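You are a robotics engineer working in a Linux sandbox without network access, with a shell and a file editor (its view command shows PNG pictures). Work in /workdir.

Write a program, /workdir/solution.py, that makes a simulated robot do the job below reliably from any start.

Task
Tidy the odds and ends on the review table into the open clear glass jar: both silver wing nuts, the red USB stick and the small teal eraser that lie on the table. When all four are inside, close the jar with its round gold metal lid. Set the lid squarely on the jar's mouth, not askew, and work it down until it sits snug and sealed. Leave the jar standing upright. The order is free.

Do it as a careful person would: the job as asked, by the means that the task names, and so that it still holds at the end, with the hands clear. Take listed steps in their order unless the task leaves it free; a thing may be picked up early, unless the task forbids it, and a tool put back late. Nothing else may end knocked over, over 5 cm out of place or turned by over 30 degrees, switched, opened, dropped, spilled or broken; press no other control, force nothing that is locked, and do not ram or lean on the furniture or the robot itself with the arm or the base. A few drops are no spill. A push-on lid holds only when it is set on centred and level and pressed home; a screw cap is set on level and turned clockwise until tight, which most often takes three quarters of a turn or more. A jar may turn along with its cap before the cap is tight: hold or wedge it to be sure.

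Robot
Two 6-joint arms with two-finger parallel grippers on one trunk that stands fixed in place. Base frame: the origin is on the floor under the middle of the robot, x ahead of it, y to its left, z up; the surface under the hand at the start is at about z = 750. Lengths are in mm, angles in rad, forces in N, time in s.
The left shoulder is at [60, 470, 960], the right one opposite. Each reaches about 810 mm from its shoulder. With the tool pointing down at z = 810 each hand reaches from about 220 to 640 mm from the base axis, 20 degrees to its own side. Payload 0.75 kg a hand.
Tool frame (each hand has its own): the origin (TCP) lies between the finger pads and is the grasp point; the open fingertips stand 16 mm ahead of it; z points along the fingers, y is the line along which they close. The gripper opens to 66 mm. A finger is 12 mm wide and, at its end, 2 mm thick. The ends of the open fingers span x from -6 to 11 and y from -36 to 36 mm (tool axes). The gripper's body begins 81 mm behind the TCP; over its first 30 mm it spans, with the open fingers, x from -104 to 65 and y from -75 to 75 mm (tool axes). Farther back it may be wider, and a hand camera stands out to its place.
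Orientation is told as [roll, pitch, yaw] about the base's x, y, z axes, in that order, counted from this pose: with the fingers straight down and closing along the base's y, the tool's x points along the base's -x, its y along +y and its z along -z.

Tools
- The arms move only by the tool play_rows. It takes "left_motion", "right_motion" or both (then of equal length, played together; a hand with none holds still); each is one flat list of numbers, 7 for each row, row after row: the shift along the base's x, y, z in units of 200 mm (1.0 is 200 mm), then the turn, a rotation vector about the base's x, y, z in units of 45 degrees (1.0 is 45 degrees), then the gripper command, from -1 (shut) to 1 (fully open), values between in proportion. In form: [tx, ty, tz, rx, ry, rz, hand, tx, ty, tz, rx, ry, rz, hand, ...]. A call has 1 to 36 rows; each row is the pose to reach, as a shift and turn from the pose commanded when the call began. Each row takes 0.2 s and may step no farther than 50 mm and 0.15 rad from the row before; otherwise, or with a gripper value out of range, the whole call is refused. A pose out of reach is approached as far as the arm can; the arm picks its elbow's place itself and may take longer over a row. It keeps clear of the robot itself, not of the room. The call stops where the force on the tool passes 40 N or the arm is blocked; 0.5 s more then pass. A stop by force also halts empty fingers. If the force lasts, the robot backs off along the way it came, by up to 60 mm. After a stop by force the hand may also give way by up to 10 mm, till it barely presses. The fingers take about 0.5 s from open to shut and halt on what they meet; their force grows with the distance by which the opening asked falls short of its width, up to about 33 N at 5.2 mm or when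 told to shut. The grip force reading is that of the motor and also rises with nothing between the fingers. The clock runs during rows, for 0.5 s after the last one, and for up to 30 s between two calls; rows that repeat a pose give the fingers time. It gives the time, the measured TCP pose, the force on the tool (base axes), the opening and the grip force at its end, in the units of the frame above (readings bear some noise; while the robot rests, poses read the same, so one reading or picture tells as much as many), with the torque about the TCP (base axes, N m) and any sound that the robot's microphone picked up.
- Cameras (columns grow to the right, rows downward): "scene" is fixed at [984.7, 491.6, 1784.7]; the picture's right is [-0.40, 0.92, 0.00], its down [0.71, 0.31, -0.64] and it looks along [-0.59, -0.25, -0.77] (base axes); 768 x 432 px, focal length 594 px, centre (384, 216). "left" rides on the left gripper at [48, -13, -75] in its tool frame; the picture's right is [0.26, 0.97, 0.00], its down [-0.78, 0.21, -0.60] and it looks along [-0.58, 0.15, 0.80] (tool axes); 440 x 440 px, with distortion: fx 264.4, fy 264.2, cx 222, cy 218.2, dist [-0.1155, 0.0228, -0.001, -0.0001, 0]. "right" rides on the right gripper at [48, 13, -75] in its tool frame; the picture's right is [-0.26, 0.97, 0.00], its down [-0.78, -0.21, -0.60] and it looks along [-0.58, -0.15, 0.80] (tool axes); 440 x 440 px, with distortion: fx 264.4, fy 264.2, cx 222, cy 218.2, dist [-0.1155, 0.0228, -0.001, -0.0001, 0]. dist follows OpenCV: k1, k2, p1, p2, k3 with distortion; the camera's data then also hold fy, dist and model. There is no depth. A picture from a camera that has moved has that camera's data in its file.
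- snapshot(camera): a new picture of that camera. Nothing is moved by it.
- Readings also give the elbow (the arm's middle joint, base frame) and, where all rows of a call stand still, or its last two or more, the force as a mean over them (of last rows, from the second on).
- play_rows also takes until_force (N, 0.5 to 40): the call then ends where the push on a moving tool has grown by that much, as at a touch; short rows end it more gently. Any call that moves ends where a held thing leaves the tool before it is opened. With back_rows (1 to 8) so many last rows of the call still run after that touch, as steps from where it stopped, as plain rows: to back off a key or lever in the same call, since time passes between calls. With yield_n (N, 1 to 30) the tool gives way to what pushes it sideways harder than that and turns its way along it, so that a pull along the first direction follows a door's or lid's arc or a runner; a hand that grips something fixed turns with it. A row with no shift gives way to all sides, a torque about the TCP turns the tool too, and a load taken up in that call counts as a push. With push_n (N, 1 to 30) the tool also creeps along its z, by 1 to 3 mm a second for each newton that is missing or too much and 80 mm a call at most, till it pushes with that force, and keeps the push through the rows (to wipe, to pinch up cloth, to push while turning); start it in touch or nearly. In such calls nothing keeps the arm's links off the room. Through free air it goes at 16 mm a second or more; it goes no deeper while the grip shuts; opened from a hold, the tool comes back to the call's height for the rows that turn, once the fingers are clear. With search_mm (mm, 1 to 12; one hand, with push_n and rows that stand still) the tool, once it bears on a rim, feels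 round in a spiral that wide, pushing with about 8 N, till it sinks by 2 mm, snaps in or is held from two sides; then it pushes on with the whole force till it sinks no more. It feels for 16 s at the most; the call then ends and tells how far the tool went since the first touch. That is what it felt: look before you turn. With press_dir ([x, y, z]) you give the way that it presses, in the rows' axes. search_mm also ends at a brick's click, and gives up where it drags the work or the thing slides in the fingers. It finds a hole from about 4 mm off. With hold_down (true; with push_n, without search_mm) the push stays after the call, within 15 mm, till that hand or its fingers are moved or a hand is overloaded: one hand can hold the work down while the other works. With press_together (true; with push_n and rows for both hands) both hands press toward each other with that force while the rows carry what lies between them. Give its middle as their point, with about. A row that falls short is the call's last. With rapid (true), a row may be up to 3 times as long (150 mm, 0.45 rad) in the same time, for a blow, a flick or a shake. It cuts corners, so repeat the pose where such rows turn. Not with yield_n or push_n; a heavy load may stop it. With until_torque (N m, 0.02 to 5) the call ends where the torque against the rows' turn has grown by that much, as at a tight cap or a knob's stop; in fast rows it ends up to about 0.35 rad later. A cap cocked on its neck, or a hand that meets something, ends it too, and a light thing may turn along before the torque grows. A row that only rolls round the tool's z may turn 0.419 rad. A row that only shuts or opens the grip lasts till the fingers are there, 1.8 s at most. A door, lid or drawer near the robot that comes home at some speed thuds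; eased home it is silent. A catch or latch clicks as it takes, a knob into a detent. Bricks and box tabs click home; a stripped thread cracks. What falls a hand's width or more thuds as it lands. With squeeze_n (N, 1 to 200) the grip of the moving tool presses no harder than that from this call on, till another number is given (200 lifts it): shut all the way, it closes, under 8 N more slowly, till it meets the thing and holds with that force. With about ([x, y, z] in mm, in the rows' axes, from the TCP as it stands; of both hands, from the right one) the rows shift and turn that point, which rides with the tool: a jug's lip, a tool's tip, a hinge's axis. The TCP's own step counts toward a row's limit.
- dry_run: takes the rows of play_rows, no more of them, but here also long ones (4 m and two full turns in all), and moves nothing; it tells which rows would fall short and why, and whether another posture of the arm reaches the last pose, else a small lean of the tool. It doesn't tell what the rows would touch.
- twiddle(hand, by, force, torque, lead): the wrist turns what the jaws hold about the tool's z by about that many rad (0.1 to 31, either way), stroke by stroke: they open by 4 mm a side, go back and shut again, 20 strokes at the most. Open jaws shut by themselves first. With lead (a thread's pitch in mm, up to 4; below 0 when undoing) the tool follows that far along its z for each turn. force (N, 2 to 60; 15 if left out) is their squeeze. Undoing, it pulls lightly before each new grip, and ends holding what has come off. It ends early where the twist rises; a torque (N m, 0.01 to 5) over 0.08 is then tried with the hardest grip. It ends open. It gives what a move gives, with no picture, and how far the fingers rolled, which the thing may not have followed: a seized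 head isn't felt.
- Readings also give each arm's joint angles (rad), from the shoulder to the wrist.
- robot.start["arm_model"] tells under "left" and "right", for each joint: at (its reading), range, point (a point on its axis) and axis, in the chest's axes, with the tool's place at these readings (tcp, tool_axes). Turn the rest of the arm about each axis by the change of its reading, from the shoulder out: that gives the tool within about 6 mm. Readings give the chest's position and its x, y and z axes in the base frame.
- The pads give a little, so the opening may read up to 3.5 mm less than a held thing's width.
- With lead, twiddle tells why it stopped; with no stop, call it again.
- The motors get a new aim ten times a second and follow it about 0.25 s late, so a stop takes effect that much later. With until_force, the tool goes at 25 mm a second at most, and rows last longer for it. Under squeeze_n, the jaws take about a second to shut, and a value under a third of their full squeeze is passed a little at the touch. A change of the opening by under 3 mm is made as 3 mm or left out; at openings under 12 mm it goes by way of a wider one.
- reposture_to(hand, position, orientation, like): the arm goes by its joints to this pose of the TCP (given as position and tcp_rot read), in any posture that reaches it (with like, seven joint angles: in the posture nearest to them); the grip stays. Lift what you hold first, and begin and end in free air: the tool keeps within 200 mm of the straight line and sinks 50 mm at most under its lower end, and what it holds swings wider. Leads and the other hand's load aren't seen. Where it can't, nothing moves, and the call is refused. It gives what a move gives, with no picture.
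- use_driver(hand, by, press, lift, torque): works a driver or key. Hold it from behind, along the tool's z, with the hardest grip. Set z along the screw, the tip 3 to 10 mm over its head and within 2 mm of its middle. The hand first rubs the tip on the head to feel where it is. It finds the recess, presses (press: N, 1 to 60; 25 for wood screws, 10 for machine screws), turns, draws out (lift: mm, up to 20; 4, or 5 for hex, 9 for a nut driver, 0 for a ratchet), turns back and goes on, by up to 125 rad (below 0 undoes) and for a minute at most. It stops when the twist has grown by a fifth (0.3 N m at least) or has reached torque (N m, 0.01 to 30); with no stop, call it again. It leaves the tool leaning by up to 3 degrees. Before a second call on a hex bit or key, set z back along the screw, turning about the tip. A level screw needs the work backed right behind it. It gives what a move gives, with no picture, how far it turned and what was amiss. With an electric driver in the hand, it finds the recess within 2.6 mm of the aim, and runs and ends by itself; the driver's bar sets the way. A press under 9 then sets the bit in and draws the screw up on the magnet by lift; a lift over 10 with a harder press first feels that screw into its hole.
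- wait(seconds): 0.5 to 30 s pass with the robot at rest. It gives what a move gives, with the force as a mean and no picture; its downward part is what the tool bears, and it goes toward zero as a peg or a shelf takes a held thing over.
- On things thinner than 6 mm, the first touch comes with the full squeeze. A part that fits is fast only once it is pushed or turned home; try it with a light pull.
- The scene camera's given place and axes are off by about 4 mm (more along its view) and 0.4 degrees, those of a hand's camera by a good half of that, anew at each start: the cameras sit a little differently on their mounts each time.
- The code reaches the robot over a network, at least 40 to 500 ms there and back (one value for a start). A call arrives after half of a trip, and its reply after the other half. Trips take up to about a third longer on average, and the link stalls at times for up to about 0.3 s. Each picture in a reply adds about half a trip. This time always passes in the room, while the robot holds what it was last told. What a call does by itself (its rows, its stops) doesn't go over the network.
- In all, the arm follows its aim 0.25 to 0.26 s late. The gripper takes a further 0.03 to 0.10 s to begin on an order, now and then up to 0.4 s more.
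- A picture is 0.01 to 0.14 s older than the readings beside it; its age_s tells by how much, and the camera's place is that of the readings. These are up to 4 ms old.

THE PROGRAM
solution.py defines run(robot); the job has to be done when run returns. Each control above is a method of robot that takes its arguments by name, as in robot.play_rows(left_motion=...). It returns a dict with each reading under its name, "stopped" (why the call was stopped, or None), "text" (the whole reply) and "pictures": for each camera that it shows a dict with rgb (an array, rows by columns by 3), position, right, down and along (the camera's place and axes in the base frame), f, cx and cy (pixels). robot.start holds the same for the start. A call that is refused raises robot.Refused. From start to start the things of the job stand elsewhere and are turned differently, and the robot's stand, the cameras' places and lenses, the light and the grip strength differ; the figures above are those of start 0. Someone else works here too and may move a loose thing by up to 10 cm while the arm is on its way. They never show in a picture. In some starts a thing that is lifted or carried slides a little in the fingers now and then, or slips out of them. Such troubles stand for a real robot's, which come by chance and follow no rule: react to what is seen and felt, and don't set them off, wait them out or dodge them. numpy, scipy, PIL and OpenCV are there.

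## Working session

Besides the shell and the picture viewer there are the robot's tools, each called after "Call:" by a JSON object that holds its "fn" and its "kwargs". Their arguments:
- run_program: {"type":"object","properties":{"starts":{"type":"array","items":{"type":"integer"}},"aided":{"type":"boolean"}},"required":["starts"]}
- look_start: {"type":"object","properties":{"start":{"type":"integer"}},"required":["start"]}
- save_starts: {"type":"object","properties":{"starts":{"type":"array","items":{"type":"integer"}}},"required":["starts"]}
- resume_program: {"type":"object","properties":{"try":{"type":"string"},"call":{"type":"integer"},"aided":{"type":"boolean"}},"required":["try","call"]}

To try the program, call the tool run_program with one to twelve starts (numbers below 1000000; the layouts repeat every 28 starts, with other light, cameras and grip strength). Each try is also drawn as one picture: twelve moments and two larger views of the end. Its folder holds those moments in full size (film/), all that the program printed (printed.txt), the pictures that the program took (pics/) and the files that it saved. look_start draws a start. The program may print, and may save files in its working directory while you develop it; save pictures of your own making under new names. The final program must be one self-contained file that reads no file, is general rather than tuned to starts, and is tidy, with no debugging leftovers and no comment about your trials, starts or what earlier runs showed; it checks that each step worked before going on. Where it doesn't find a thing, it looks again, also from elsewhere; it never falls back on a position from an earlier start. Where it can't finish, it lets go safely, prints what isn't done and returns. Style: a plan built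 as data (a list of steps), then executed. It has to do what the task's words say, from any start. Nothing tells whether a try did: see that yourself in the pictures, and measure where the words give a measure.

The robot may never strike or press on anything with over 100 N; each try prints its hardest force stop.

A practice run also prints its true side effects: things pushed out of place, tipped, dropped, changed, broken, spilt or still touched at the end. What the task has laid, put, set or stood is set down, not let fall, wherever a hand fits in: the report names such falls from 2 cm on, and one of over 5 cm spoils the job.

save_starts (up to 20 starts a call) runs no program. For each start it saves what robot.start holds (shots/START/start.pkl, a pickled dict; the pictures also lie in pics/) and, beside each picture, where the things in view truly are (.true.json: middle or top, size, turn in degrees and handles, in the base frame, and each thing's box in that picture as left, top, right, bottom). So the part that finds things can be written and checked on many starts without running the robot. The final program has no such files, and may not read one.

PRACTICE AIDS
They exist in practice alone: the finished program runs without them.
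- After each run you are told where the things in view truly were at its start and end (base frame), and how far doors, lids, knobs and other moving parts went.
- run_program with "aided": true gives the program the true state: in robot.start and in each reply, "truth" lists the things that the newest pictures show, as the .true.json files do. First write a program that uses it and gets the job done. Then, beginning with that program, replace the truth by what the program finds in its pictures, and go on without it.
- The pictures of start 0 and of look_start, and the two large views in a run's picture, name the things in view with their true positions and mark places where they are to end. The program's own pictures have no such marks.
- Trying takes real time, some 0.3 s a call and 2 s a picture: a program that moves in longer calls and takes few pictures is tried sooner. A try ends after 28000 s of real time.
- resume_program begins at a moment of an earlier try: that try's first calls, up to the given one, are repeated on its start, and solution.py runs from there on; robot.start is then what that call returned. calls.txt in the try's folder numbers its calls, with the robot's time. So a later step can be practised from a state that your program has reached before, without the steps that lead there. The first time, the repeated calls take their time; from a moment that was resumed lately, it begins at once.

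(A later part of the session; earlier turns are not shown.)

```bash
cd /workdir; cat src/70_job.py src/80_plan.py
```

```text
# ---------------------------------------------------------------- the job

class Job:
    """The robot, what is known about the table, and the actions that the plan is made of."""

    def __init__(self, robot):
        self.robot, self.reading, self.sounds = robot, robot.start, ""
        self.calibration = Calibration()
        self.arms = {side: Arm(self, side) for side in SIDE}
        self.jar = self.timer = self.edge = None
        self.rolls = itertools.cycle((0, 0.5, -0.5))
        self.slipped_at_jar, self.lid_pushes = [], []

    def call(self, control, **arguments):
        try:
            reply = getattr(self.robot, control)(**arguments)
        except self.robot.Refused as refusal:
            raise Failure(f"{control} is refused: {refusal}") from refusal
        self.sounds += str(reply.get("heard") or "")
        if "time" in reply:
            self.reading = reply
        return reply

    # Getting about

    @property
    def posts(self):
        return [post for post in (self.jar, self.timer) if post]

    @property
    def mouth(self):
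        return at_height(self.jar.place, RIM)

    @property
    def holder(self):
        return next((arm for arm in self.arms.values() if arm.held), None)

    def room(self, points):
        return min(clearance(points, self.posts), points[:, 2].min() - TABLE - 15)

    def park(self, arm):
        place = SHOULDER[arm.side] + [220, 0, 40]
        if norm(arm.pose()[0] - place) > 40:
            arm.travel(arm.solve(place, attitude(0, 0)))

    def clear_hands(self):
        for arm in self.arms.values():
            self.park(arm)

    def bring(self, arm, posture):
        """Move one arm over the table, with the other one out of its way."""
        if posture is None:
            raise Failure(f"the {arm.side} arm has no posture for its next place")
        self.park(next(other for other in self.arms.values() if other is not arm))
        arm.travel(posture)

    def reaches_jar(self, arm):
        return apart(SHOULDER[arm.side], self.mouth) < JAR_REACH

    def arms_for(self, place):
        """Both arms, the one with the shorter reach to this place and to the jar first."""
        return sorted(self.arms.values(), key=lambda arm: max(apart(SHOULDER[arm.side], place),
                                                              apart(SHOULDER[arm.side], self.mouth) - 60))

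    # Looking

    def look(self, name):
        picture, arm = self.call("snapshot", camera=name)["pictures"][name], self.arms.get(name)
        if arm and arm.width > OPEN - 0.5:
            self.calibration.measure_mount(name, picture)
        view = View(picture, name, arm and arm.joints)
        self.calibration.correct(view)
        if arm:
            p, axes = arm.pose()
            for side in (1, -1):
                view.hide(p + finger_points(arm.width, side) @ axes.T, 6)
        return view

    def overviews(self):
        """Pictures of the whole table: the scene camera's, and for as long as needed the hands'."""
        self.clear_hands()
        yield self.look("scene")
        for reach, arm in itertools.product((150, 0, 300), self.arms.values()):
            self.bring(arm, facing(arm, np.array([420, SIDE[arm.side] * reach, TABLE]), 290, least_lean=0.3))
            yield self.look(arm.side)

    def search(self, outline, z, views=None):
        """Sight the jar or the lid anywhere on the table."""
        for view in views or self.overviews():
            for seen in outline.search(view, z):
                at_timer = outline is JAR and apart(seen.origin, self.timer.place) < JAR_RADIUS + TIMER_RADIUS
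                if seen.score * seen.share > outline.least_score and not at_timer:
                    return seen
        if not views:
            raise Failure(f"the {outline.name} isn't to be seen")
        return None

    def follow_jar(self, view):
        """Keep track of the jar in a picture of the scene camera; tells whether it has been moved."""
        unmoved = JAR.match(view, self.jar.place)
        seen = self.search(JAR, TABLE, [view]) if unmoved < 0.45 else None
        moved = seen is not None and seen.score > 1.4 * unmoved and apart(seen.on_level(TABLE), self.jar.place) > 10
        if moved:
            self.jar.place = seen.on_level(TABLE)
            note('jar moved', self.jar.place, seen.score, seen.share, unmoved)
        return moved

    def top_view(self, view, low, high):
        """A picture laid out on the table within these bounds, without the jar's contents and the timer."""
        view.hide(self.jar.place + rings([(JAR_RADIUS, 0), (JAR_RADIUS, 45)]), 1)
        view.hide(self.timer.place + rings([(TIMER_RADIUS, 0), (TIMER_RADIUS, TIMER_TOP - TABLE)]), 2)
        view.hide(at_height(self.timer.place, TIMER_TOP) + rings([(LID_RADIUS, 0), (LID_RADIUS, LID_HEIGHT)]), 2)
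        return TopView(view, np.maximum(low[:2], WORK_AREA[0]), np.minimum(high[:2], WORK_AREA[1]), self.edge)

    def things_near(self, arm, kinds, place):
        """What a hand's camera plainly shows of these kinds around a place, nearest first."""
        top = self.top_view(self.look(arm.side), place - 140, place + 140)
        things = [thing for kind in kinds for thing in top.things(kind) if thing.plain]
        note('near', kinds[0].name, place[:2], [(t.place[:2], round(np.degrees(t.yaw)), round(t.score, 2), round(float(t.strength), 2), round(float(t.crowding), 2), int(t.whole), int(t.distinct)) for t in things])
        return sorted(things, key=lambda thing: apart(thing.place, place))

    def look_closely(self, kinds, place):
        """The thing nearest to a place that is surely of one of these kinds, seen from a new angle; or None."""
        roll = next(self.rolls)
        for arm in self.arms_for(place):
            posture = facing(arm, place, 135, roll=roll)
            if posture is not None:
                arm.opening = OPEN
                self.bring(arm, posture)
                return next((thing for thing in self.things_near(arm, kinds, place) if thing.distinct), None)
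        return None

    def likely_places(self, kind):
        """Where the scene camera suggests such a thing, and then every part of the table."""
        tried = []
        for _ in range(5):
            self.clear_hands()
            view = self.look("scene")
            self.follow_jar(view)
            things = [thing for thing in self.top_view(view, *WORK_AREA).things(kind)
                      if all(apart(thing.place, place) > 25 for place in tried)]
            note('scene', kind.name, [(t.place[:2], round(t.score, 2), round(float(t.promise), 2)) for t in things[:3]])
            if not things:
                break
            tried.append(things[0].place)
            yield tried[-1]
        for y, ahead in itertools.product(range(-450, 451, 150), (60, 170, 280)):
            yield np.array([self.edge + ahead, y, TABLE])

    def find(self, kinds, places):
        """A thing of these kinds that a hand's camera has seen whole and from close by, or None."""
        for place in places:
            for _ in range(3):
                thing = self.look_closely(kinds, place)
                if thing is None:
                    break
                if apart(thing.place, place) < (50 if thing.whole else 10):
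                    return thing
                place = thing.place
        return None

    def check_jar(self, arm):
        """Bring a hand over the jar and look until the jar is seen standing still."""
        for _ in range(5):
            self.bring(arm, facing(arm, self.mouth, 100))
            view = self.look(arm.side)
            view.hide(arm.load_outline(), 6)
            seen = JAR.locate(view, self.jar.place, radius=24)
            if not seen or seen.share < 0.7:
                seen = self.search(JAR, TABLE)
            before, self.jar.place = self.jar.place, seen.on_level(TABLE)
            note('jar', self.jar.place - before, seen.camera, round(seen.share, 2), round(seen.in_sight, 2))
            if apart(before, self.jar.place) < 3:
                return
        raise Failure("the jar doesn't stay in one place")

    # Calibrating

    def calibrate(self):
        """Find the jar and the lid, and fit the robot's errors to pictures of them from many postures."""
        self.calibration = calibration = Calibration()
        lid = self.search(LID, TIMER_TOP)
        self.timer = Post(at_height(lid.on_level(TIMER_TOP), TABLE), LID_RADIUS, TIMER_TOP + LID_HEIGHT)
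        jar = self.search(JAR, TABLE)
        self.jar = Post(jar.on_level(TABLE), JAR_RADIUS, RIM)
        marks = {JAR: calibration.landmark(self.jar.place), LID: calibration.landmark(lid.on_level(TIMER_TOP))}
        calibration.add(jar, marks[JAR])
        calibration.add(lid, marks[LID])
        for arm in self.arms["right"], self.arms["left"]:
            arm.opening = OPEN
            targets = [calibration.landmarks[mark] + outline.middle for outline, mark in marks.items()]
            for count, posture in enumerate(viewpoints(arm, targets, 6), 1):
                self.bring(arm, posture)
                view = self.look(arm.side)
                for outline, mark in marks.items():
                    seen = outline.locate(view, calibration.landmarks[mark], radius=36, depth=0.1)
                    if seen and seen.in_sight > 0.6:
                        calibration.add(seen, mark)
                if count in (2, 6):
                    calibration.solve()
        self.jar.place, self.timer.place = (at_height(calibration.landmarks[marks[o]], TABLE) for o in (JAR, LID))
        note('misfit', norm(calibration.misfits()), self.jar.place, self.timer.place)
        keep('cal', (calibration.error, calibration.mount_shifts, calibration.landmarks))
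        self.clear_hands()
        view = self.look("scene")
        self.edge = table_edge(view)
        if self.follow_jar(view) or not calibration.is_sound():
            raise Failure("the pictures of the jar and the lid don't agree")

    # Small things

    def stow(self, kind):
        """Find a thing of this kind on the table and put it into the jar."""
        if not self.holder:
            thing = self.find([kind], self.likely_places(kind))
            if thing is None and kind.name in self.slipped_at_jar:
                self.slipped_at_jar.remove(kind.name)
                return
            if thing is None:
                raise Failure(f"no {kind.name} is to be seen")
            self.pick(thing)
        self.deliver(self.holder)

    def stow_strays(self):
        """Look all around the jar for things that have missed it, and put those in."""
        if self.holder:
            self.deliver(self.holder)
        for direction in (-1.1, np.pi, 1.1):
            glimpse = self.find([ERASER, USB_STICK, WING_NUT], [self.jar.place + 85 * heading(direction)])
            thing = glimpse and self.find([glimpse.kind], [glimpse.place])
            if thing and thing.agrees(glimpse):
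                self.pick(thing)
                self.deliver(self.holder)
                raise Failure(f"the {thing.kind.name} had missed the jar, so it looks once more")

    def deliver(self, arm):
        """Put what a hand holds into the jar."""
        name = arm.held.name
        if not self.reaches_jar(arm):
            self.lay_between(arm)
            raise Failure(f"the {name} has to change hands")
        try:
            self.check_jar(arm)
            self.release(arm)
        except Slipped:
            if apart(arm.pose()[0], self.mouth) < 2 * JAR_RADIUS:
                self.slipped_at_jar.append(name)
            raise

    def hover(self, thing, arms):
        """Bring the hand that grasps a thing best over it; gives the arm, the spot and the axes of the grasp."""
        grasps = [(grasp[0] + 0.4 * rank - 9 * self.reaches_jar(arm), arm, *grasp[1:])
                  for rank, arm in enumerate(arms) if (grasp := plan_grasp(arm, thing, self.posts))]
        if not grasps:
            raise Failure(f"no hand can get at the {thing.kind.name}")
        _, arm, spot, axes = min(grasps, key=lambda grasp: grasp[0])
        arm.opening = thing.kind.opening
        self.bring(arm, arm.solve(tip_down(spot, axes, arm.opening) - HOVER * axes[:, 2], axes))
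        return arm, spot, axes

    def pick(self, thing):
        """Look at a thing from just above until it is seen lying still, then take it."""
        kind, earlier = thing.kind, []
        for _ in range(6):
            arm, _, _ = self.hover(thing, self.arms_for(thing.place))
            jar_moved = self.follow_jar(self.look("scene"))
            near = [other.turned_like(thing) for other in self.things_near(arm, [kind], thing.place)
                    if other.distinct or apart(other.place, thing.place) < 15]
            earlier.append(thing)
            thing = near[0] if near else self.look_closely([kind], thing.place)
            if thing is None:
                raise Failure(f"the {kind.name} is no longer where it was")
            if any(map(thing.agrees, earlier)) and not jar_moved:
                break
        else:
            raise Failure(f"the {kind.name} doesn't stay in one place")
        keep('thing', (thing.place, thing.yaw))
        arm, spot, axes = self.hover(thing, [arm])
        p, lowest = (tip_down(spot, axes, opening) for opening in (kind.opening, kind.size[1] + 6))
        arm.reach(p - 24 * axes[:, 2], axes)
        landed = arm.sink(p, axes) < 4
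        if landed and p[2] - lowest[2] > 1.5:
            arm.grip(kind.size[1] + 6)
            arm.sink(lowest, axes)
        if landed:
            arm.grip(0, 4)
        note('grip', arm.side, landed, arm.pose()[0] - lowest, arm.width, 'bank', np.degrees(np.arcsin(axes[2, 1])))
        if landed and 4 < arm.width < kind.size[1] + 7:
            p, axes = arm.pose()
            points = (thing.corners() - p) @ axes
            arm.held = Load(kind.name, points - [0, points[:, 1].mean(), 0], (p, axes))
        else:
            arm.grip(kind.opening)
        arm.line(p - HOVER * axes[:, 2], axes, step=10)
        if not arm.held:
            raise Failure(f"the fingers have missed the {kind.name}")

    def release(self, arm):
        """Lower what a hand holds into the jar as far as the fingers fit, and let go."""
        name, load = arm.held.name, arm.held.points
        plan = plan_release(arm, self.jar.place, load, arm.width + 7, JAR_FLOOR + 25)
        if plan is None:
            self.lay_between(arm)
            raise Failure(f"the {name} can't be brought into the jar as it is held")
        _, p, axes = plan
        above = at_height(p, RIM + 12 - (load @ axes.T)[:, 2].min())
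        self.bring(arm, arm.solve(above + 10 * UP, axes))
        arm.reach(above, axes, tolerance=2)
        left = arm.sink(p, axes, step=8)
        note('release', arm.pose()[0] - p, arm.width, arm.load_outline().mean(0) - self.mouth)
        if left < 9 or arm.load_outline()[:, 2].max() < RIM:
            arm.held = None
            arm.grip(arm.width + 7)
        arm.line(above + 10 * UP, axes, step=12)
        if arm.held:
            self.put_back()
            raise Failure(f"the {name} catches on the jar's rim")

    def lay_between(self, arm):
        """Lay what a hand holds on a bare spot of the table that both arms reach."""
        self.clear_hands()
        top = self.top_view(self.look("scene"), *WORK_AREA)
        patch = rings([(radius, 0) for radius in range(0, 46, 3)])
        (p, axes), options = arm.held.taken_at, []
        for ahead, aside in itertools.product(range(60, 181, 30), range(-120, 151, 30)):
            spot = np.array([self.edge + ahead, SIDE[arm.side] * aside, TABLE])
            pose = at_height(spot, p[2]), rot_z(bearing(arm.side, spot) - bearing(arm.side, p)) @ axes
            cost = (4 * top.sample(top.maps["pale"], spot + patch).max() - clearance(spot[None], self.posts) / 30
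                    + strain(arm.solve(*pose)) + max(apart(spot, shoulder) for shoulder in SHOULDER.values()) / 30)
            options.append((cost, pose))
        arm.held.taken_at = min(options, key=lambda option: option[0])[1]
        note('between', arm.held.taken_at[0], sorted(round(float(o[0]),2) for o in options)[:5])
        self.put_back()

    # The lid

    def see_lid(self, view, guesses):
        """Sight the lid from a hand, starting from guesses of its origin and upward axis; None if it isn't there."""
        outline = HELD_LID if self.holder else LID
        found = [outline.locate(view, origin, turn(np.cross(UP, up)), radius=24, depth=0.08, wobble=0.15)
                 for origin, up in guesses]
        seen = max(filter(None, found), key=lambda seen: seen.share + seen.score, default=None)
        if seen: note('lid', view.name, seen.origin - guesses[0][0], np.degrees(turn_vector(seen.axes)), round(seen.share, 2), round(float(seen.score), 2), round(seen.in_sight, 2))
        return seen

    def plan_lid(self):
        """The arm and the way of holding that best suit both taking the lid and setting it on."""
        lid, options = at_height(self.timer.place, TIMER_TOP), []
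        for arm, way in itertools.product(self.arms.values(), (1, -1)):
            take = plan_sideways(arm, lid, 0, lid_hold(way), [self.jar], self.lid_pushes)
            put = plan_sideways(arm, self.mouth, LID_TILT, lid_hold(way, 0.04), [Post(lid, TIMER_RADIUS, TIMER_TOP)])
            if take and put:
                options.append((take[0] + put[0] + 0.3 * (way == SIDE[arm.side]), arm, *take[1:]))
        if not options:
            raise Failure("no hand can carry the lid to the jar")
        return min(options, key=lambda option: option[0])[1:]

    def find_lid(self):
        """Search the table for the lid, and make sure from close by that it lies at the timer's height."""
        guess = self.search(LID, TIMER_TOP).origin
        arm = self.arms_for(guess)[0]
        self.bring(arm, facing(arm, guess + LID.middle, 130))
        seen = self.see_lid(self.look(arm.side), [(guess, UP)])
        if seen is None or abs(seen.origin[2] - TIMER_TOP) > 15:
            raise Failure("the lid doesn't lie where a finger gets under it")
        return seen

    def take_lid(self):
        """Pinch the lid by its top and its underside, where it juts out over the timer, and lift it."""
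        for _ in range(5):
            arm, p, axes, ahead = self.plan_lid()
            arm.opening, lid = OPEN, at_height(self.timer.place, TIMER_TOP)
            self.bring(arm, arm.solve(p - LID_STANDOFF * ahead, axes))
            seen = self.see_lid(self.look(arm.side), [(lid, UP)])
            self.timer.place = at_height((seen or self.find_lid()).origin, TABLE)
            if seen and norm(seen.origin - lid) < 4:
                break
        else:
            raise Failure("the lid doesn't stay in one place")
        p, arm.opening = p + seen.origin - lid + 4 * UP, LID_HEIGHT + 20
        arm.reach(p - 24 * ahead, axes)
        for _ in range(3):
            arm.line(p, axes, step=5)
            note('lid in', arm.pose()[0] - p, arm.width, arm.friction * 100, np.degrees(np.arctan2(ahead[1], ahead[0])), arm.side)
            if norm(arm.pose()[0] - p) < 3.5:
                break
        arm.grip(0, 5)
        note('lid grip', arm.pose()[0] - p, arm.width)
        if abs(arm.width - LID_HEIGHT) > 4:
            self.lid_pushes.append(ahead)
            arm.grip(LID_HEIGHT + 20)
            arm.line(p - LID_STANDOFF * ahead, axes, step=5)
            raise Failure("the fingers have missed the lid")
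        p, axes = arm.pose()
        origin, up = lid_hold(np.sign(axes[2, 1]), 0.04)
        arm.held = Load("lid", origin + LID_POINTS @ np.array([[1, 0, 0], np.cross(up, [1, 0, 0]), up]), (p, axes))
        self.timer.radius, self.timer.top = TIMER_RADIUS, TIMER_TOP
        arm.line(p + LID_LIFT * UP, axes, step=8)

    def measure_hold(self, arm, view):
        """The held lid's origin and upward axis in tool axes, as the hand's camera shows them."""
        p, axes = arm.pose()
        holds = [lid_hold(np.sign(axes[2, 1]), slant) for slant in (0.04, 0.14, 0.25)]
        seen = self.see_lid(view, [(p + axes @ (origin + [0, 0, 2]), axes @ up) for origin, up in holds])
        if seen is None:
            raise Failure("the lid isn't to be seen in the hand")
        return (seen.origin - p) @ axes, seen.axes[:, 2] @ axes

    def jar_is_below(self, arm, view):
        """Whether the hand that holds the lid, or else the scene camera, sees the jar where it was."""
        view.hide(arm.load_outline(), 6)
        seen = JAR.locate(view, self.jar.place, radius=24)
        note('below', seen and (seen.on_level(TABLE) - self.jar.place, round(seen.share, 2)))
        if seen and seen.share > 0.8:
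            return apart(seen.on_level(TABLE), self.jar.place) < 8
        return JAR.match(self.look("scene"), self.jar.place) > 0.3

    def set_lid(self):
        """Carry the lid to the jar and leave it on the mouth."""
        if not self.holder:
            self.check_jar(self.arms_for(self.mouth)[0])
            self.take_lid()
        arm, self.sounds = self.holder, ""
        try:
            self.let_lid_go(arm, *self.lower_lid(arm))
        except Slipped:
            if apart(arm.pose()[0], self.mouth) > 2 * JAR_RADIUS:
                raise
        self.jar.top = RIM + LID_HEIGHT

    def lower_lid(self, arm):
        """Dip the far side of the lid's plug into the mouth; gives the hand's pose and level direction."""
        hold = None
        for _ in range(5):
            view = self.look(arm.side)
            before, hold = hold, self.measure_hold(arm, view)
            note('hold', hold[0], hold[1] * 100)
            plan = plan_sideways(arm, self.mouth + 2.5 * UP, LID_TILT, hold, [self.timer])
            if plan is None:
                raise Failure("the lid can't be brought onto the jar")
            _, p, axes, ahead = plan
            if before and norm(before[0] - hold[0]) < 2:
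                break
            self.bring(arm, arm.solve(p + 40 * UP, axes))
            arm.reach(p + 20 * UP, axes)
        if not self.jar_is_below(arm, view):
            self.put_back()
            raise Failure("the jar has been moved")
        arm.reach(p + 12 * UP, axes, tolerance=1.2)
        arm.line(p, axes, step=3)
        note('lid down', arm.pose()[0] - p, arm.width)
        return p, axes, ahead

    def let_lid_go(self, arm, p, axes, ahead):
        """Lift the upper finger off the lid, and draw the lower one from under its near side."""
        arm.held = None
        p = at_height(p, max(p[2], arm.pose()[0][2])) + 3.5 * axes[:, 1] * np.sign(axes[2, 1])
        path = arm.straight(p, axes, 1.0)
        arm.play(path + path[-1:] * 2, arm.width + 8)
        arm.line(p - 28 * ahead, axes, step=3)
        arm.line(p - LID_STANDOFF * ahead + LID_LIFT * UP, axes)

    def lid_on_jar(self, arm):
        """Look at the lid on the jar; gives its sighting and whether it lies squarely in the mouth."""
        arm.opening = OPEN
        self.bring(arm, facing(arm, self.mouth + 10 * UP, 100, least_lean=0.45))
        view, sides = self.look(arm.side), [heading(a) for a in np.arange(6) * np.pi / 3]
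        seen = (self.see_lid(view, [(self.mouth - 7 * UP, UP + 0.13 * side) for side in [0] + sides[::2]])
                or self.see_lid(view, [(self.mouth - 12 * side, UP + 0.45 * side) for side in sides]))
        if seen is None:
            self.clear_hands()
            self.follow_jar(self.look("scene"))
            raise Failure("the lid isn't on the jar")
        square = seen.tilt() < 0.06 and seen.origin[2] < RIM - 5
        if square:
            self.jar.place = at_height(seen.on_level(RIM - 8.5), TABLE)
        else:
            view.hide(seen.origin + LID_POINTS @ seen.axes.T, 3)
            jar = JAR.locate(view, self.jar.place, radius=36)
            note('jar under', jar and (jar.on_level(TABLE) - self.jar.place, round(jar.share, 2), round(jar.in_sight, 2)))
            self.jar.place = jar.on_level(TABLE) if jar else self.jar.place
        return seen, square

    def point_at(self, arm, spot):
        """Bring the shut fingers over a spot; gives the pose that has their tips on it."""
        posture = facing(arm, spot, 55, least_lean=0.1)
        arm.opening = 0
        self.bring(arm, posture)
        axes = arm.pose(posture)[1]
        return spot - axes @ TIP, axes

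    def square_lid(self):
        """Where the lid's plug rides on the rim, work it toward the middle until it drops in."""
        arm = self.arms_for(self.mouth)[0]
        for _ in range(4):
            seen, square = self.lid_on_jar(arm)
            if square:
                return
            self.wipe_lid(arm, seen)
        raise Failure("the lid stays askew")

    def wipe_lid(self, arm, lid):
        """Press the lid's high side down to the rim, and draw it toward the middle ever more firmly."""
        side = unit(at_height(lid.origin - self.mouth - 20 * lid.axes[:, 2], 0))
        p, axes = self.point_at(arm, lid.origin + lid.axes @ (36 * side + LID_HEIGHT * UP))
        arm.reach(p + 10 * UP, axes)
        arm.line(p, axes, step=2)
        middle = self.mouth + LID_HEIGHT * UP - axes @ TIP
        for out, over in np.linspace((38, 1), (24.5, -3.5), 4):
            arm.line(middle + out * side + over * UP, axes, step=1.2)
            note('draw', side[:2], (arm.pose()[0] - middle) @ side, (arm.pose()[0] - middle)[2], self.sounds)
        arm.line(arm.pose()[0] + 35 * UP, axes, step=8)

    def press_lid(self):
        """Press straight down on the lid's middle with the shut fingers, harder and harder until it snaps."""
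        arm = self.arms_for(self.mouth)[0]
        p, axes = self.point_at(arm, self.mouth + (LID_HEIGHT - PLUG_HEIGHT) * UP)
        arm.reach(p + 14 * UP, axes)
        arm.line(p + 3 * UP, axes, step=3)
        note('free', arm.pose()[0] - p)
        for force in (3, 3, 3, 3, 15):
            if "snap" in self.sounds or apart(arm.pose()[0], p) > 7 or arm.push(-force * UP):
                break
            note('push', force, arm.pose()[0] - p, self.sounds)
        arm.lead = np.zeros(6)
        arm.line(p + 40 * UP, axes)
        if not self.lid_on_jar(arm)[1]:
            self.square_lid()
            raise Failure("the lid has gone askew")
        if "snap" not in self.sounds:
            raise Failure("the lid doesn't snap in")

    def put_back(self):
        """Set what a hand still holds down where it was taken."""
        arm = self.holder
        if arm:
            p, axes = arm.held.taken_at
            self.bring(arm, arm.solve(p + 40 * UP, axes))
            arm.reach(p + 15 * UP, axes)
            arm.sink(p, axes)
            arm.held = None
            arm.grip(arm.width + 12)
            arm.line(p - LID_STANDOFF * axes[:, 2], axes, step=5)


# ---------------------------------------------------------------- the plan

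@dataclass
class Step:
    """An action of the job, tried up to `tries` times. It needs all steps of earlier stages done."""
    stage: int
    words: str
    action: Callable
    arguments: tuple = ()
    tries: int = 3


PLAN = [
    Step(1, "find the jar and the lid, and calibrate on them", Job.calibrate, tries=4),
    Step(2, "put the eraser into the jar", Job.stow, (ERASER,), tries=7),
    Step(2, "put the USB stick into the jar", Job.stow, (USB_STICK,), tries=7),
    Step(2, "put one wing nut into the jar", Job.stow, (WING_NUT,), tries=7),
    Step(2, "put the other wing nut into the jar", Job.stow, (WING_NUT,), tries=7),
    Step(3, "make sure that nothing has missed the jar", Job.stow_strays, tries=6),
    Step(4, "set the lid on the jar", Job.set_lid, tries=5),
    Step(5, "square the lid in the jar's mouth", Job.square_lid, tries=5),
    Step(6, "press the lid home", Job.press_lid, tries=4),
]
LET_GO = Step(0, "set down what is held", Job.put_back)
RETREAT = Step(0, "take the hands clear", Job.clear_hands)


def attempt(job, step):
    """Try a step until it works. A fit that breaks down on a bad picture counts as a failed try."""
    for _ in range(step.tries):
        try:
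            note('==', step.words)
            step.action(job, *step.arguments)
            return True
        except (Failure, ValueError, cv2.error) as failure:
            note('!!', failure)
            print(f"Trying to {step.words}: {failure}.")
    return False


def run(robot):
    job, undone = Job(robot), []
    for step in PLAN:
        if any(other.stage < step.stage for other in undone) or not attempt(job, step):
            undone.append(step)
            attempt(job, LET_GO)
    if not attempt(job, RETREAT):
        undone.append(RETREAT)
    if undone:
        print("Not done: " + "; ".join(step.words for step in undone) + ".")
    else:
        print("The jar is filled and sealed.")
```

```bash
cd /workdir; cat src/30_calibration.py src/40_arm.py src/50_planning.py
```

```text
# ---------------------------------------------------------------- calibration

class Calibration:
    """The errors of the arms and cameras, fitted to sightings of things that stand still.

    An arm has six joint offsets, a shift and a turn of its foot, and a turn of its camera.
    The scene camera has a shift and a turn. A landmark is an upright thing at a known height.
    """
    ARM_SPREAD = np.r_[np.radians([0.8, 0.6, 0.7, 3, 2, 2]), 6, 6, 4, np.radians([0.15] * 3 + [0.15] * 3)]
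    SPREAD = {"left": ARM_SPREAD, "right": ARM_SPREAD, "scene": np.r_[4, 4, 5, np.radians([0.3] * 3)]}

    def __init__(self):
        self.error = {name: np.zeros_like(spread) for name, spread in self.SPREAD.items()}
        self.mount_shifts = {side: [] for side in SIDE}
        self.landmarks, self.sightings = [], []

    def true_pose(self, side, q):
        e = self.error[side]
        p, axes = forward(side, q + e[:6])
        foot = turn(e[9:12])
        return SHOULDER[side] + foot @ (p - SHOULDER[side]) + e[6:9], foot @ axes

    def joints_for(self, side, p, axes, like=None):
        """The joint readings at which the tool truly has this pose; None if it is out of reach."""
        e = self.error[side]
        back = turn(-e[9:12])
        q = inverse(side, SHOULDER[side] + back @ (p - e[6:9] - SHOULDER[side]), back @ axes, like)
        if q is None or (q - e[:6] < JOINT_LIMITS[:, 0]).any() or (q - e[:6] > JOINT_LIMITS[:, 1]).any():
            return None
        return q - e[:6]

    def mount_shift(self, side):
        return np.median(self.mount_shifts[side], axis=0) if self.mount_shifts[side] else np.zeros(3)

    def camera_pose(self, name, joints, given):
        e, (place, axes) = self.error[name], given
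        if name == "scene":
            return place + e[:3], axes @ turn(-e[3:])
        (p0, axes0), (p1, axes1) = forward(name, joints), self.true_pose(name, joints)
        return (p1 + axes1 @ ((place - p0) @ axes0 + self.mount_shift(name)),
                axes @ axes0 @ turn(-e[12:]) @ axes1.T)

    def correct(self, view):
        view.place, view.axes = self.camera_pose(view.name, view.joints, view.given)

    def measure_mount(self, side, picture):
        """Find from the open fingers in a picture where the camera really sits on the hand."""
        if len(self.mount_shifts[side]) == 4:
            return
        view = View(picture, side)
        view.place, view.axes = CAMERA_MOUNT[side]
        seen = FINGERS.locate(view, np.zeros(3), radius=24, depth=0.08, wobble=0.001)
        if seen and seen.share > 0.8:
            self.mount_shifts[side].append(-seen.origin)

    def landmark(self, place):
        self.landmarks.append(np.array(place, float))
        return len(self.landmarks) - 1

    def add(self, seen, landmark):
        ray = seen.origin - seen.assumed[0]
        distance = norm(ray)
        covariance = seen.covariance + np.diag([0.4 + 0.001 * distance] * 3 + [0.008] * 2) ** 2
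        covariance[:3, :3] += np.outer(ray, ray) * (3e-5 * distance) ** 2
        self.sightings.append((seen, landmark, np.linalg.inv(np.linalg.cholesky(covariance))))

    def misfits(self):
        rows = []
        for seen, landmark, weight in self.sightings:
            place, axes = self.camera_pose(seen.camera, seen.joints, seen.given)
            change = seen.assumed[1].T @ axes
            origin = seen.assumed[0] + change @ (self.landmarks[landmark] - place)
            lean = change[:, 2] - seen.axes[:, 2]
            rows.append(weight @ np.r_[origin - seen.origin, -lean[1], lean[0]])
        return np.array(rows)

    def is_sound(self):
        """Whether each arm has enough sightings that the fit explains."""
        good = [seen.camera for (seen, _, _), misfit in zip(self.sightings, norm(self.misfits())) if misfit < 4]
        return all(good.count(side) >= 6 for side in SIDE)

    def solve(self):
        """Fit all errors and landmarks; sightings that disagree with the rest count for little."""
        def unpack(x):
            for name, spread in self.SPREAD.items():
                self.error[name], x = x[:len(spread)] * spread, x[len(spread):]
            self.landmarks = [at_height(xy, old[2]) for xy, old in zip(x.reshape(-1, 2), self.landmarks)]

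        def residuals(x):
            unpack(x)
            return np.r_[self.misfits().ravel(), x[:len(errors)], (x[len(errors):] - places) / 50]

        errors = np.concatenate([self.error[name] / spread for name, spread in self.SPREAD.items()])
        places = np.ravel([p[:2] for p in self.landmarks])
        x = np.r_[errors, places]
        for scales in ((20, 10, 5, 4), (4, 3, 3)):
            r = residuals(x)
            jacobian = np.array([residuals(x + 1e-3 * e) - r for e in np.eye(len(x))]).T / 1e-3
            n = 5 * len(self.sightings)
            for scale in scales:
                weight = np.ones(len(r))
                weight[:n] = np.repeat(1 / np.hypot(1, norm(r[:n].reshape(-1, 5)) / scale), 5)
                x = x - np.linalg.lstsq(jacobian * weight[:, None], r * weight, rcond=None)[0]
                r = residuals(x)


# ---------------------------------------------------------------- motion

def strain(q, bend=1):
    """A cost for awkward postures, with the wrist bent down (1) or up (-1).

    Near full stretch, friction alone reads like a collision.
    """
    if q is None or not (0.55 < q[2] < 2.6 and bend * q[4] > 0.15 and abs(q[3]) < 1.9 and abs(q[5]) < 2.7):
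        return np.inf
    return 3 * max(0, 0.75 - q[2]) + 2 * max(0, 0.4 - abs(q[4])) + 0.1 * abs(q[3]) + 0.08 * abs(q[5])


@dataclass
class Load:
    """What a hand holds: its points in tool axes, and the hand's pose where it was taken."""
    name: str
    points: np.ndarray
    taken_at: tuple


class Arm:
    """One arm, moved in calibrated coordinates, with each command led by the joints' slack."""
    COMPLIANCE = np.radians([0.35, 0.39, 0.28, 1.2, 0.7, 2.3]) / 1000

    def __init__(self, job, side):
        self.job, self.side = job, side
        self.opening = OPEN
        self.lead, self.friction = np.zeros(6), np.ones(6)
        self.held = None

    @property
    def joints(self):
        return read_joints(self.job.reading, self.side)

    @property
    def width(self):
        return self.job.reading[self.side + "_width"]

    def slack(self, q):
        """How far friction makes each joint trail its command; the shoulder's grows with its load."""
        shoulder = 0.42 + 0.58 * np.cos(q[1]) + 0.38 * np.cos(q[1] + q[2])
        return self.friction * np.radians([0.12, shoulder, 0.34, 0.05, 0.15, 0.08])

    def pose(self, q=None):
        return self.job.calibration.true_pose(self.side, self.joints if q is None else q)

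    def solve(self, p, axes, like=None):
        return self.job.calibration.joints_for(self.side, p, axes, like)

    def load_outline(self, q=None):
        p, axes = self.pose(q)
        return p + self.held.points @ axes.T if self.held else np.zeros((0, 3))

    def outline(self, q=None):
        """Points of the hand and of what it holds."""
        p, axes = self.pose(q)
        return np.r_[p + hand_points(max(self.width, self.opening)) @ axes.T, self.load_outline(q)]

    def send(self, commands, openings, **options):
        """Play as many joint commands as fit into one call; returns their number and the reason of a stop."""
        first = last = forward(self.side, self.joints + self.lead)
        rows, done = [], 0
        for q, opening in zip(commands, openings):
            goal = forward(self.side, q)
            shift, twist = goal[0] - last[0], turn_vector(goal[1] @ last[1].T)
            parts = int(max(norm(shift) / 48, norm(twist) / 0.14)) + 1
            if len(rows) + parts > 36:
                break
            for t in np.arange(1, parts + 1) / parts:
                rows.append(np.r_[(last[0] + t * shift - first[0]) / 200,
                                  turn_vector(turn(t * twist) @ last[1] @ first[1].T) / (np.pi / 4),
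                                  np.clip(2 * opening / OPEN - 1, -1, 1)])
            last, self.opening, done = goal, float(opening), done + 1
        if not done:
            raise Failure(f"the {self.side} arm is far from its way")
        reply = self.job.call("play_rows", **{self.side + "_motion": np.ravel(rows).tolist()}, **options)
        self.lead = np.zeros(6) if reply["stopped"] else commands[done - 1] - self.joints
        if self.held and self.width < 4:
            name, self.held = self.held.name, None
            raise Slipped(f"the {name} has slipped out of the fingers")
        return done, reply["stopped"]

    def play(self, path, openings=None, **options):
        """Follow joint waypoints, one row each; tells why the arm was stopped, if it was."""
        path = np.array(path)
        openings = np.broadcast_to(self.opening if openings is None else openings, len(path))
        while len(path):
            start, leads = self.joints, [self.lead]
            for before, q in zip([start, *path], path):
                leads.append(np.clip(leads[-1] + 25 * (q - before), -self.slack(q), self.slack(q)))
            done, stopped = self.send(path + leads[1:], openings, **options)
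            if stopped:
                return stopped
            lead, slack, moved = leads[done], self.slack(self.joints), self.joints - start
            if np.abs(moved).max() < 0.35:
                self.learn_friction(lead - leads[0], slack, path[done - 1] - self.joints)
            dragged = (np.abs(lead) > 0.9 * slack) & (np.sign(lead) * moved > 0.007)
            slack = self.slack(self.joints)
            self.lead = np.clip(np.where(dragged, np.sign(lead), self.lead), -slack, slack)
            path, openings = path[done:], openings[done:]
        return None

    def learn_friction(self, swing, slack, shortfall):
        """A joint that falls short after a reversal has more friction than assumed, one that overshoots less."""
        change = np.clip(0.25 * np.sign(swing) * shortfall / slack, -0.08, 0.08)
        self.friction = np.clip(self.friction * (1 + change * (np.abs(swing) > 1.5 * slack)), 0.6, 1.4)

    def straight(self, p, axes, step, start=None):
        """Joint waypoints along a straight line."""
        q = self.joints if start is None else start
        p0, axes0 = self.pose(q)
        twist = turn_vector(axes @ axes0.T)
        count = int(max(norm(p - p0) / step, norm(twist) / min(0.1, step / 150))) + 1
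        path = []
        for t in np.arange(1, count + 1) / count:
            q = self.solve(p0 + t * (p - p0), turn(t * twist) @ axes0, like=q)
            if q is None:
                raise Failure(f"the {self.side} arm can't reach {np.round(p)}")
            path.append(q)
        return path

    def line(self, p, axes=None, step=15):
        path = self.straight(p, self.pose()[1] if axes is None else axes, step)
        return self.play(path + path[-1:])

    def reach(self, p, axes, step=15, tolerance=1.5):
        """Move straight to a pose in free air and correct it, asking less and less where the joints stick."""
        for allowed in tolerance + np.array([0, 0, 0, 0.5, 1, 1.5, 2, 2.5, 3, 3]):
            self.line(p, axes, step)
            here, axes_here = self.pose()
            if norm(here - p) < allowed and norm(turn_vector(axes_here @ axes.T)) < 0.012 * allowed:
                return
        raise Failure(f"the {self.side} hand doesn't get to {np.round(p)}")

    def sink(self, p, axes, step=6):
        """Go down to a pose that may touch something; tells how far above it the hand stays."""
        for _ in range(3):
            stopped = self.line(p, axes, step)
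            left = self.pose()[0][2] - p[2]
            if stopped or not 1 < left < 6:
                break
        return left

    def sweep(self, a, b):
        """Joint waypoints from one posture to another, with an easy start and end."""
        poses = [forward(self.side, a + t * (b - a)) for t in np.linspace(0, 1, 9)]
        rows = sum(max(norm(u[0] - v[0]) / 32, norm(turn_vector(u[1] @ v[1].T)) / 0.11)
                   for u, v in zip(poses, poses[1:]))
        t = np.linspace(0, 1, int(np.ceil(rows)) + 2)[1:]
        return list(a + (0.5 * t + 0.25 * (1 - np.cos(np.pi * t)))[:, None] * (b - a))

    def raised(self, q, level):
        """The posture with the hand lifted until its lowest point is at this level."""
        p, axes = self.pose(q)
        rise = level - self.outline(q)[:, 2].min()
        if rise > 0:
            for back in range(0, 100, 4):
                lifted = self.solve(p + rise * UP - back * heading(q[0]), axes, like=q)
                if lifted is not None and lifted[2] > min(q[2] - 0.02, 0.75):
                    return lifted
        return q

    def travel(self, goal):
        """Go to a posture in free air, up and over the jar and the lid where they are in the way."""
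        for _ in range(4):
            start = self.joints
            flips, far = start[4] * goal[4] < 0, apart(self.pose(start)[0], self.pose(goal)[0]) > 60
            for level in [TABLE, RIM + 25, RIM + 55, RIM + 95][3 if flips else 1 if far else 0:]:
                up, over = self.raised(start, level), self.raised(goal, level)
                across = self.sweep(up, over)
                if all(self.job.room(self.outline(q)) > 18 for q in across):
                    break
            rise = [] if up is start else self.sweep(start, up)
            fall = [] if over is goal else self.sweep(over, goal)
            if flips:
                stopped = (rise and self.play(rise)) or self.reposture(over) or self.play(fall + [goal])
            else:
                stopped = self.play(rise + across + fall + [goal])
            if not stopped:
                return
        raise Failure(f"the {self.side} hand is stopped on its way")

    def reposture(self, q):
        p, axes = forward(self.side, q)
        s = -SIDE[self.side]
        self.lead = np.zeros(6)
        return self.job.call("reposture_to", hand=self.side, position=p.tolist(),
                             orientation=Rotation.from_matrix(axes @ TOOL_DOWN).as_euler("xyz").tolist(),
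                             like=[s * q[0], q[1] + 1.3744, 0.0, q[2] + 0.196, s * q[3], q[4], s * q[5]])["stopped"]

    def grip(self, opening, rows=3):
        self.send([self.joints + self.lead] * rows, [opening] * rows)

    def push(self, change):
        """Change the force with which the hand bears on something, through the joints' softness."""
        q = self.joints
        torques = np.array([(self.pose(q + 1e-4 * e)[0] - self.pose(q)[0]) @ change for e in np.eye(6)]) / 1e-4
        commands = q + self.lead + np.outer([0.34, 0.67, 1, 1], self.COMPLIANCE * torques)
        return self.send(commands, [self.opening] * 4)[1]


# ---------------------------------------------------------------- planning

HOVER, JAR_REACH = 55.0, 730.0
LID_LEAN, LID_TILT = np.radians(82), np.radians(13)
LID_BITE, LID_STANDOFF, LID_LIFT = 27.0, 43.0, 60.0


def tip_down(spot, axes, opening):
    """The TCP's place with the fingers around a spot and their lowest point just over the table."""
    p = spot - axes @ (TIP - [0, 0, 3])
    lowest = (p + hand_points(opening) @ axes.T)[:, 2].min()
    return p + axes[:, 2] * (lowest - TABLE - 0.5) / -axes[2, 2]


def plan_grasp(arm, thing, posts):
    """The easiest grasp across a thing that keeps clear of the posts: (cost, spot, axes), or None."""
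    kind, options = thing.kind, []
    for flip, twist, pitch, bank, shift in itertools.product(
            (0, np.pi), kind.twists, np.radians([-15, 0, 10, 20, 30, 38]),
            np.radians([0, 7, -7, 14, -14, 21, -21, 28, -28]), kind.shifts):
        cost = 0.6 * abs(pitch) + 2 * abs(bank) + 6 * bank ** 2 + 1.2 * abs(twist) + 0.02 * abs(shift)
        options.append((cost, flip + twist, pitch, bank, shift))
    hand, best = hand_points(kind.opening), None
    for cost, yaw, pitch, bank, shift in sorted(options):
        if best and cost >= best[0]:
            break
        axes = rot_z(thing.yaw + yaw) @ rot_x(bank) @ attitude(0, pitch)
        spot = thing.place + shift * heading(thing.yaw) + 0.4 * kind.size[2] * UP
        p = spot - axes @ TIP
        cost += max(strain(arm.solve(p - d * axes[:, 2], axes)) for d in (0, HOVER))
        if cost < (best[0] if best else np.inf):
            points = tip_down(spot, axes, kind.opening) + hand @ axes.T
            gap = min(clearance(points - d * axes[:, 2], posts) for d in (0, HOVER / 2, HOVER))
            cost += max(0, 14 - gap) / 8
            if gap > 3 and points[-len(BODY_POINTS):, 2].min() > TABLE + 28 and (not best or cost < best[0]):
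                best = (cost, spot, axes)
    return best


def plan_release(arm, jar, load, opening, floor):
    """The pose that takes a load deepest into the jar, down to `floor`: (cost, place, axes), or None.

    The fingers stay side by side, so that the load can't come to lie on one of them.
    """
    points, options = np.r_[finger_points(opening, 1), finger_points(opening, -1), load], []
    for lean, roll in itertools.product(np.radians(np.arange(-10, 61, 5)), np.radians(np.arange(-90, 91, 30))):
        axes = attitude(bearing(arm.side, jar), lean, roll)
        if abs(axes[2, 1]) > 0.5:
            continue
        turned, bottom = points @ axes.T, (load @ axes.T)[:, 2].min()
        for z in np.arange(floor, RIM - 4, 3.0) - bottom:
            inside = np.r_[turned[turned[:, 2] + z < RIM + 5], load @ axes.T]
            centre, radius = cv2.minEnclosingCircle(inside[:, :2].astype(np.float32))
            if radius < JAR_BORE - 4:
                p = at_height(jar[:2] - centre, z)
                cost = max(strain(arm.solve(at_height(p, h), axes)) for h in (z, RIM + 12 - bottom))
                if cost < np.inf and arm.job.room(p + BODY_POINTS @ axes.T) > 8:
                    options.append((cost + (z + (load.mean(0) @ axes.T)[2] - RIM) / 25 + 0.2 * abs(lean), p, axes))
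                break
    return min(options, key=lambda option: option[0], default=None)


def facing(arm, target, distance, least_lean=0.0, roll=0.0):
    """The most upright easy posture that points the fingers at a target from a distance, or None."""
    options = []
    for lean in np.arange(least_lean, 1.3, 0.07):
        axes = attitude(bearing(arm.side, target), lean, roll)
        q = arm.solve(target - distance * axes[:, 2], axes)
        if strain(q) < np.inf and arm.job.room(arm.outline(q)) > 12:
            options.append((strain(q) + 0.5 * lean, q))
    return min(options, key=lambda option: option[0])[1] if options else None


def lid_hold(way, slant=np.pi / 2 - LID_LEAN):
    """The lid's origin and upward axis in tool axes, pinched at its edge with the tool's y up (1) or down (-1).

    The fingers point down by `slant` against the lid's faces.
    """
    axes = attitude(0, np.pi / 2 - slant, way * np.pi / 2)
    return TIP + np.array([LID_BITE, 0, -LID_HEIGHT / 2]) @ axes, UP @ axes


def plan_sideways(arm, origin, tilt, hold, posts, shunned=()):
    """The easiest pose that has the held lid at `origin` with its far side down by `tilt`.

    Gives (cost, place, axes, the level direction of the fingers), or None. That direction keeps
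    away from the `shunned` ones.
    """
    (own_origin, own_up), hand, options = hold, hand_points(OPEN), []
    for swing in np.radians(np.arange(-70, 71, 7)):
        azimuth = bearing(arm.side, origin) + swing
        axes = attitude(azimuth, LID_LEAN - tilt, np.sign(own_up[1]) * np.pi / 2)
        axes = turn(np.cross(axes @ own_up, rot_z(azimuth) @ rot_y(tilt) @ UP)) @ axes
        p, ahead = origin - axes @ own_origin, heading(azimuth)
        places = [p - back * ahead + rise * UP for back in (0, LID_STANDOFF) for rise in (0, LID_LIFT)]
        cost = max(strain(arm.solve(place, axes), bend=-1) for place in places)
        gap = min(clearance(place + hand @ axes.T, posts) for place in places)
        if cost < np.inf and gap > 6:
            cost += 0.6 * abs(swing) + max(0, 25 - gap) / 15 + sum(5 * max(0, ahead @ way) for way in shunned)
            options.append((cost, p, axes, ahead))
    return min(options, key=lambda option: option[0], default=None)


def viewpoints(arm, targets, count):
    """Postures, as different as can be, from which the hand's camera sees the targets past the fingers."""
    (mount, lens), rng, found = CAMERA_MOUNT[arm.side], np.random.default_rng(0), []
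    for _ in range(4000):
        target = targets[rng.integers(len(targets))]
        axes = attitude(*rng.uniform([-0.8, -0.1, -1.9], [0.8, 1.1, 1.9]) + [bearing(arm.side, target), 0, 0])
        eye = unit(rng.uniform([-0.45, -0.55, 1], [0.45, 0.1, 1])) * rng.uniform(170, 280)
        p = target - axes @ (mount + eye @ lens)
        q = arm.solve(p, axes)
        if q is None or p[2] < RIM + 80 or p[0] < 230 or not 0.75 < q[2] < 2.4 or q[4] < 0.3 or abs(q[3]) > 1.3:
            continue
        spots = np.array([((t + d - p) @ axes - mount) @ lens.T for t in targets for d in (-20 * UP, 20 * UP)])
        x, y = np.abs(spots[:, 0] / spots[:, 2]), spots[:, 1] / spots[:, 2]
        clear = (spots[:, 2] > 0) & (y > -0.68) & (((x < 0.6) & (y < -0.42)) | ((x < 0.15) & (y < 0.3)))
        shown = clear.reshape(-1, 2).all(1).sum()
        if shown and (p + BODY_POINTS @ axes.T)[:, 2].min() > RIM + 70:
            found.append((q, shown))
    if len(found) < count:
        raise Failure(f"the {arm.side} camera can't get a view of the jar or the lid")
    postures, shown = (np.array(a) for a in zip(*found))
    scale, chosen = np.array([3, 2, 2, 1.5, 1.5, 0.7]), []
    distance = norm((postures - postures.mean(0)) * scale)
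    for _ in range(count):
        chosen.append(postures[np.argmax(distance * (0.6 + 0.4 * shown))])
        distance = np.min([norm((postures - q) * scale) for q in chosen], axis=0)
    return sorted(chosen, key=lambda q: q[5] + q[3] * np.cos(q[4]))
```

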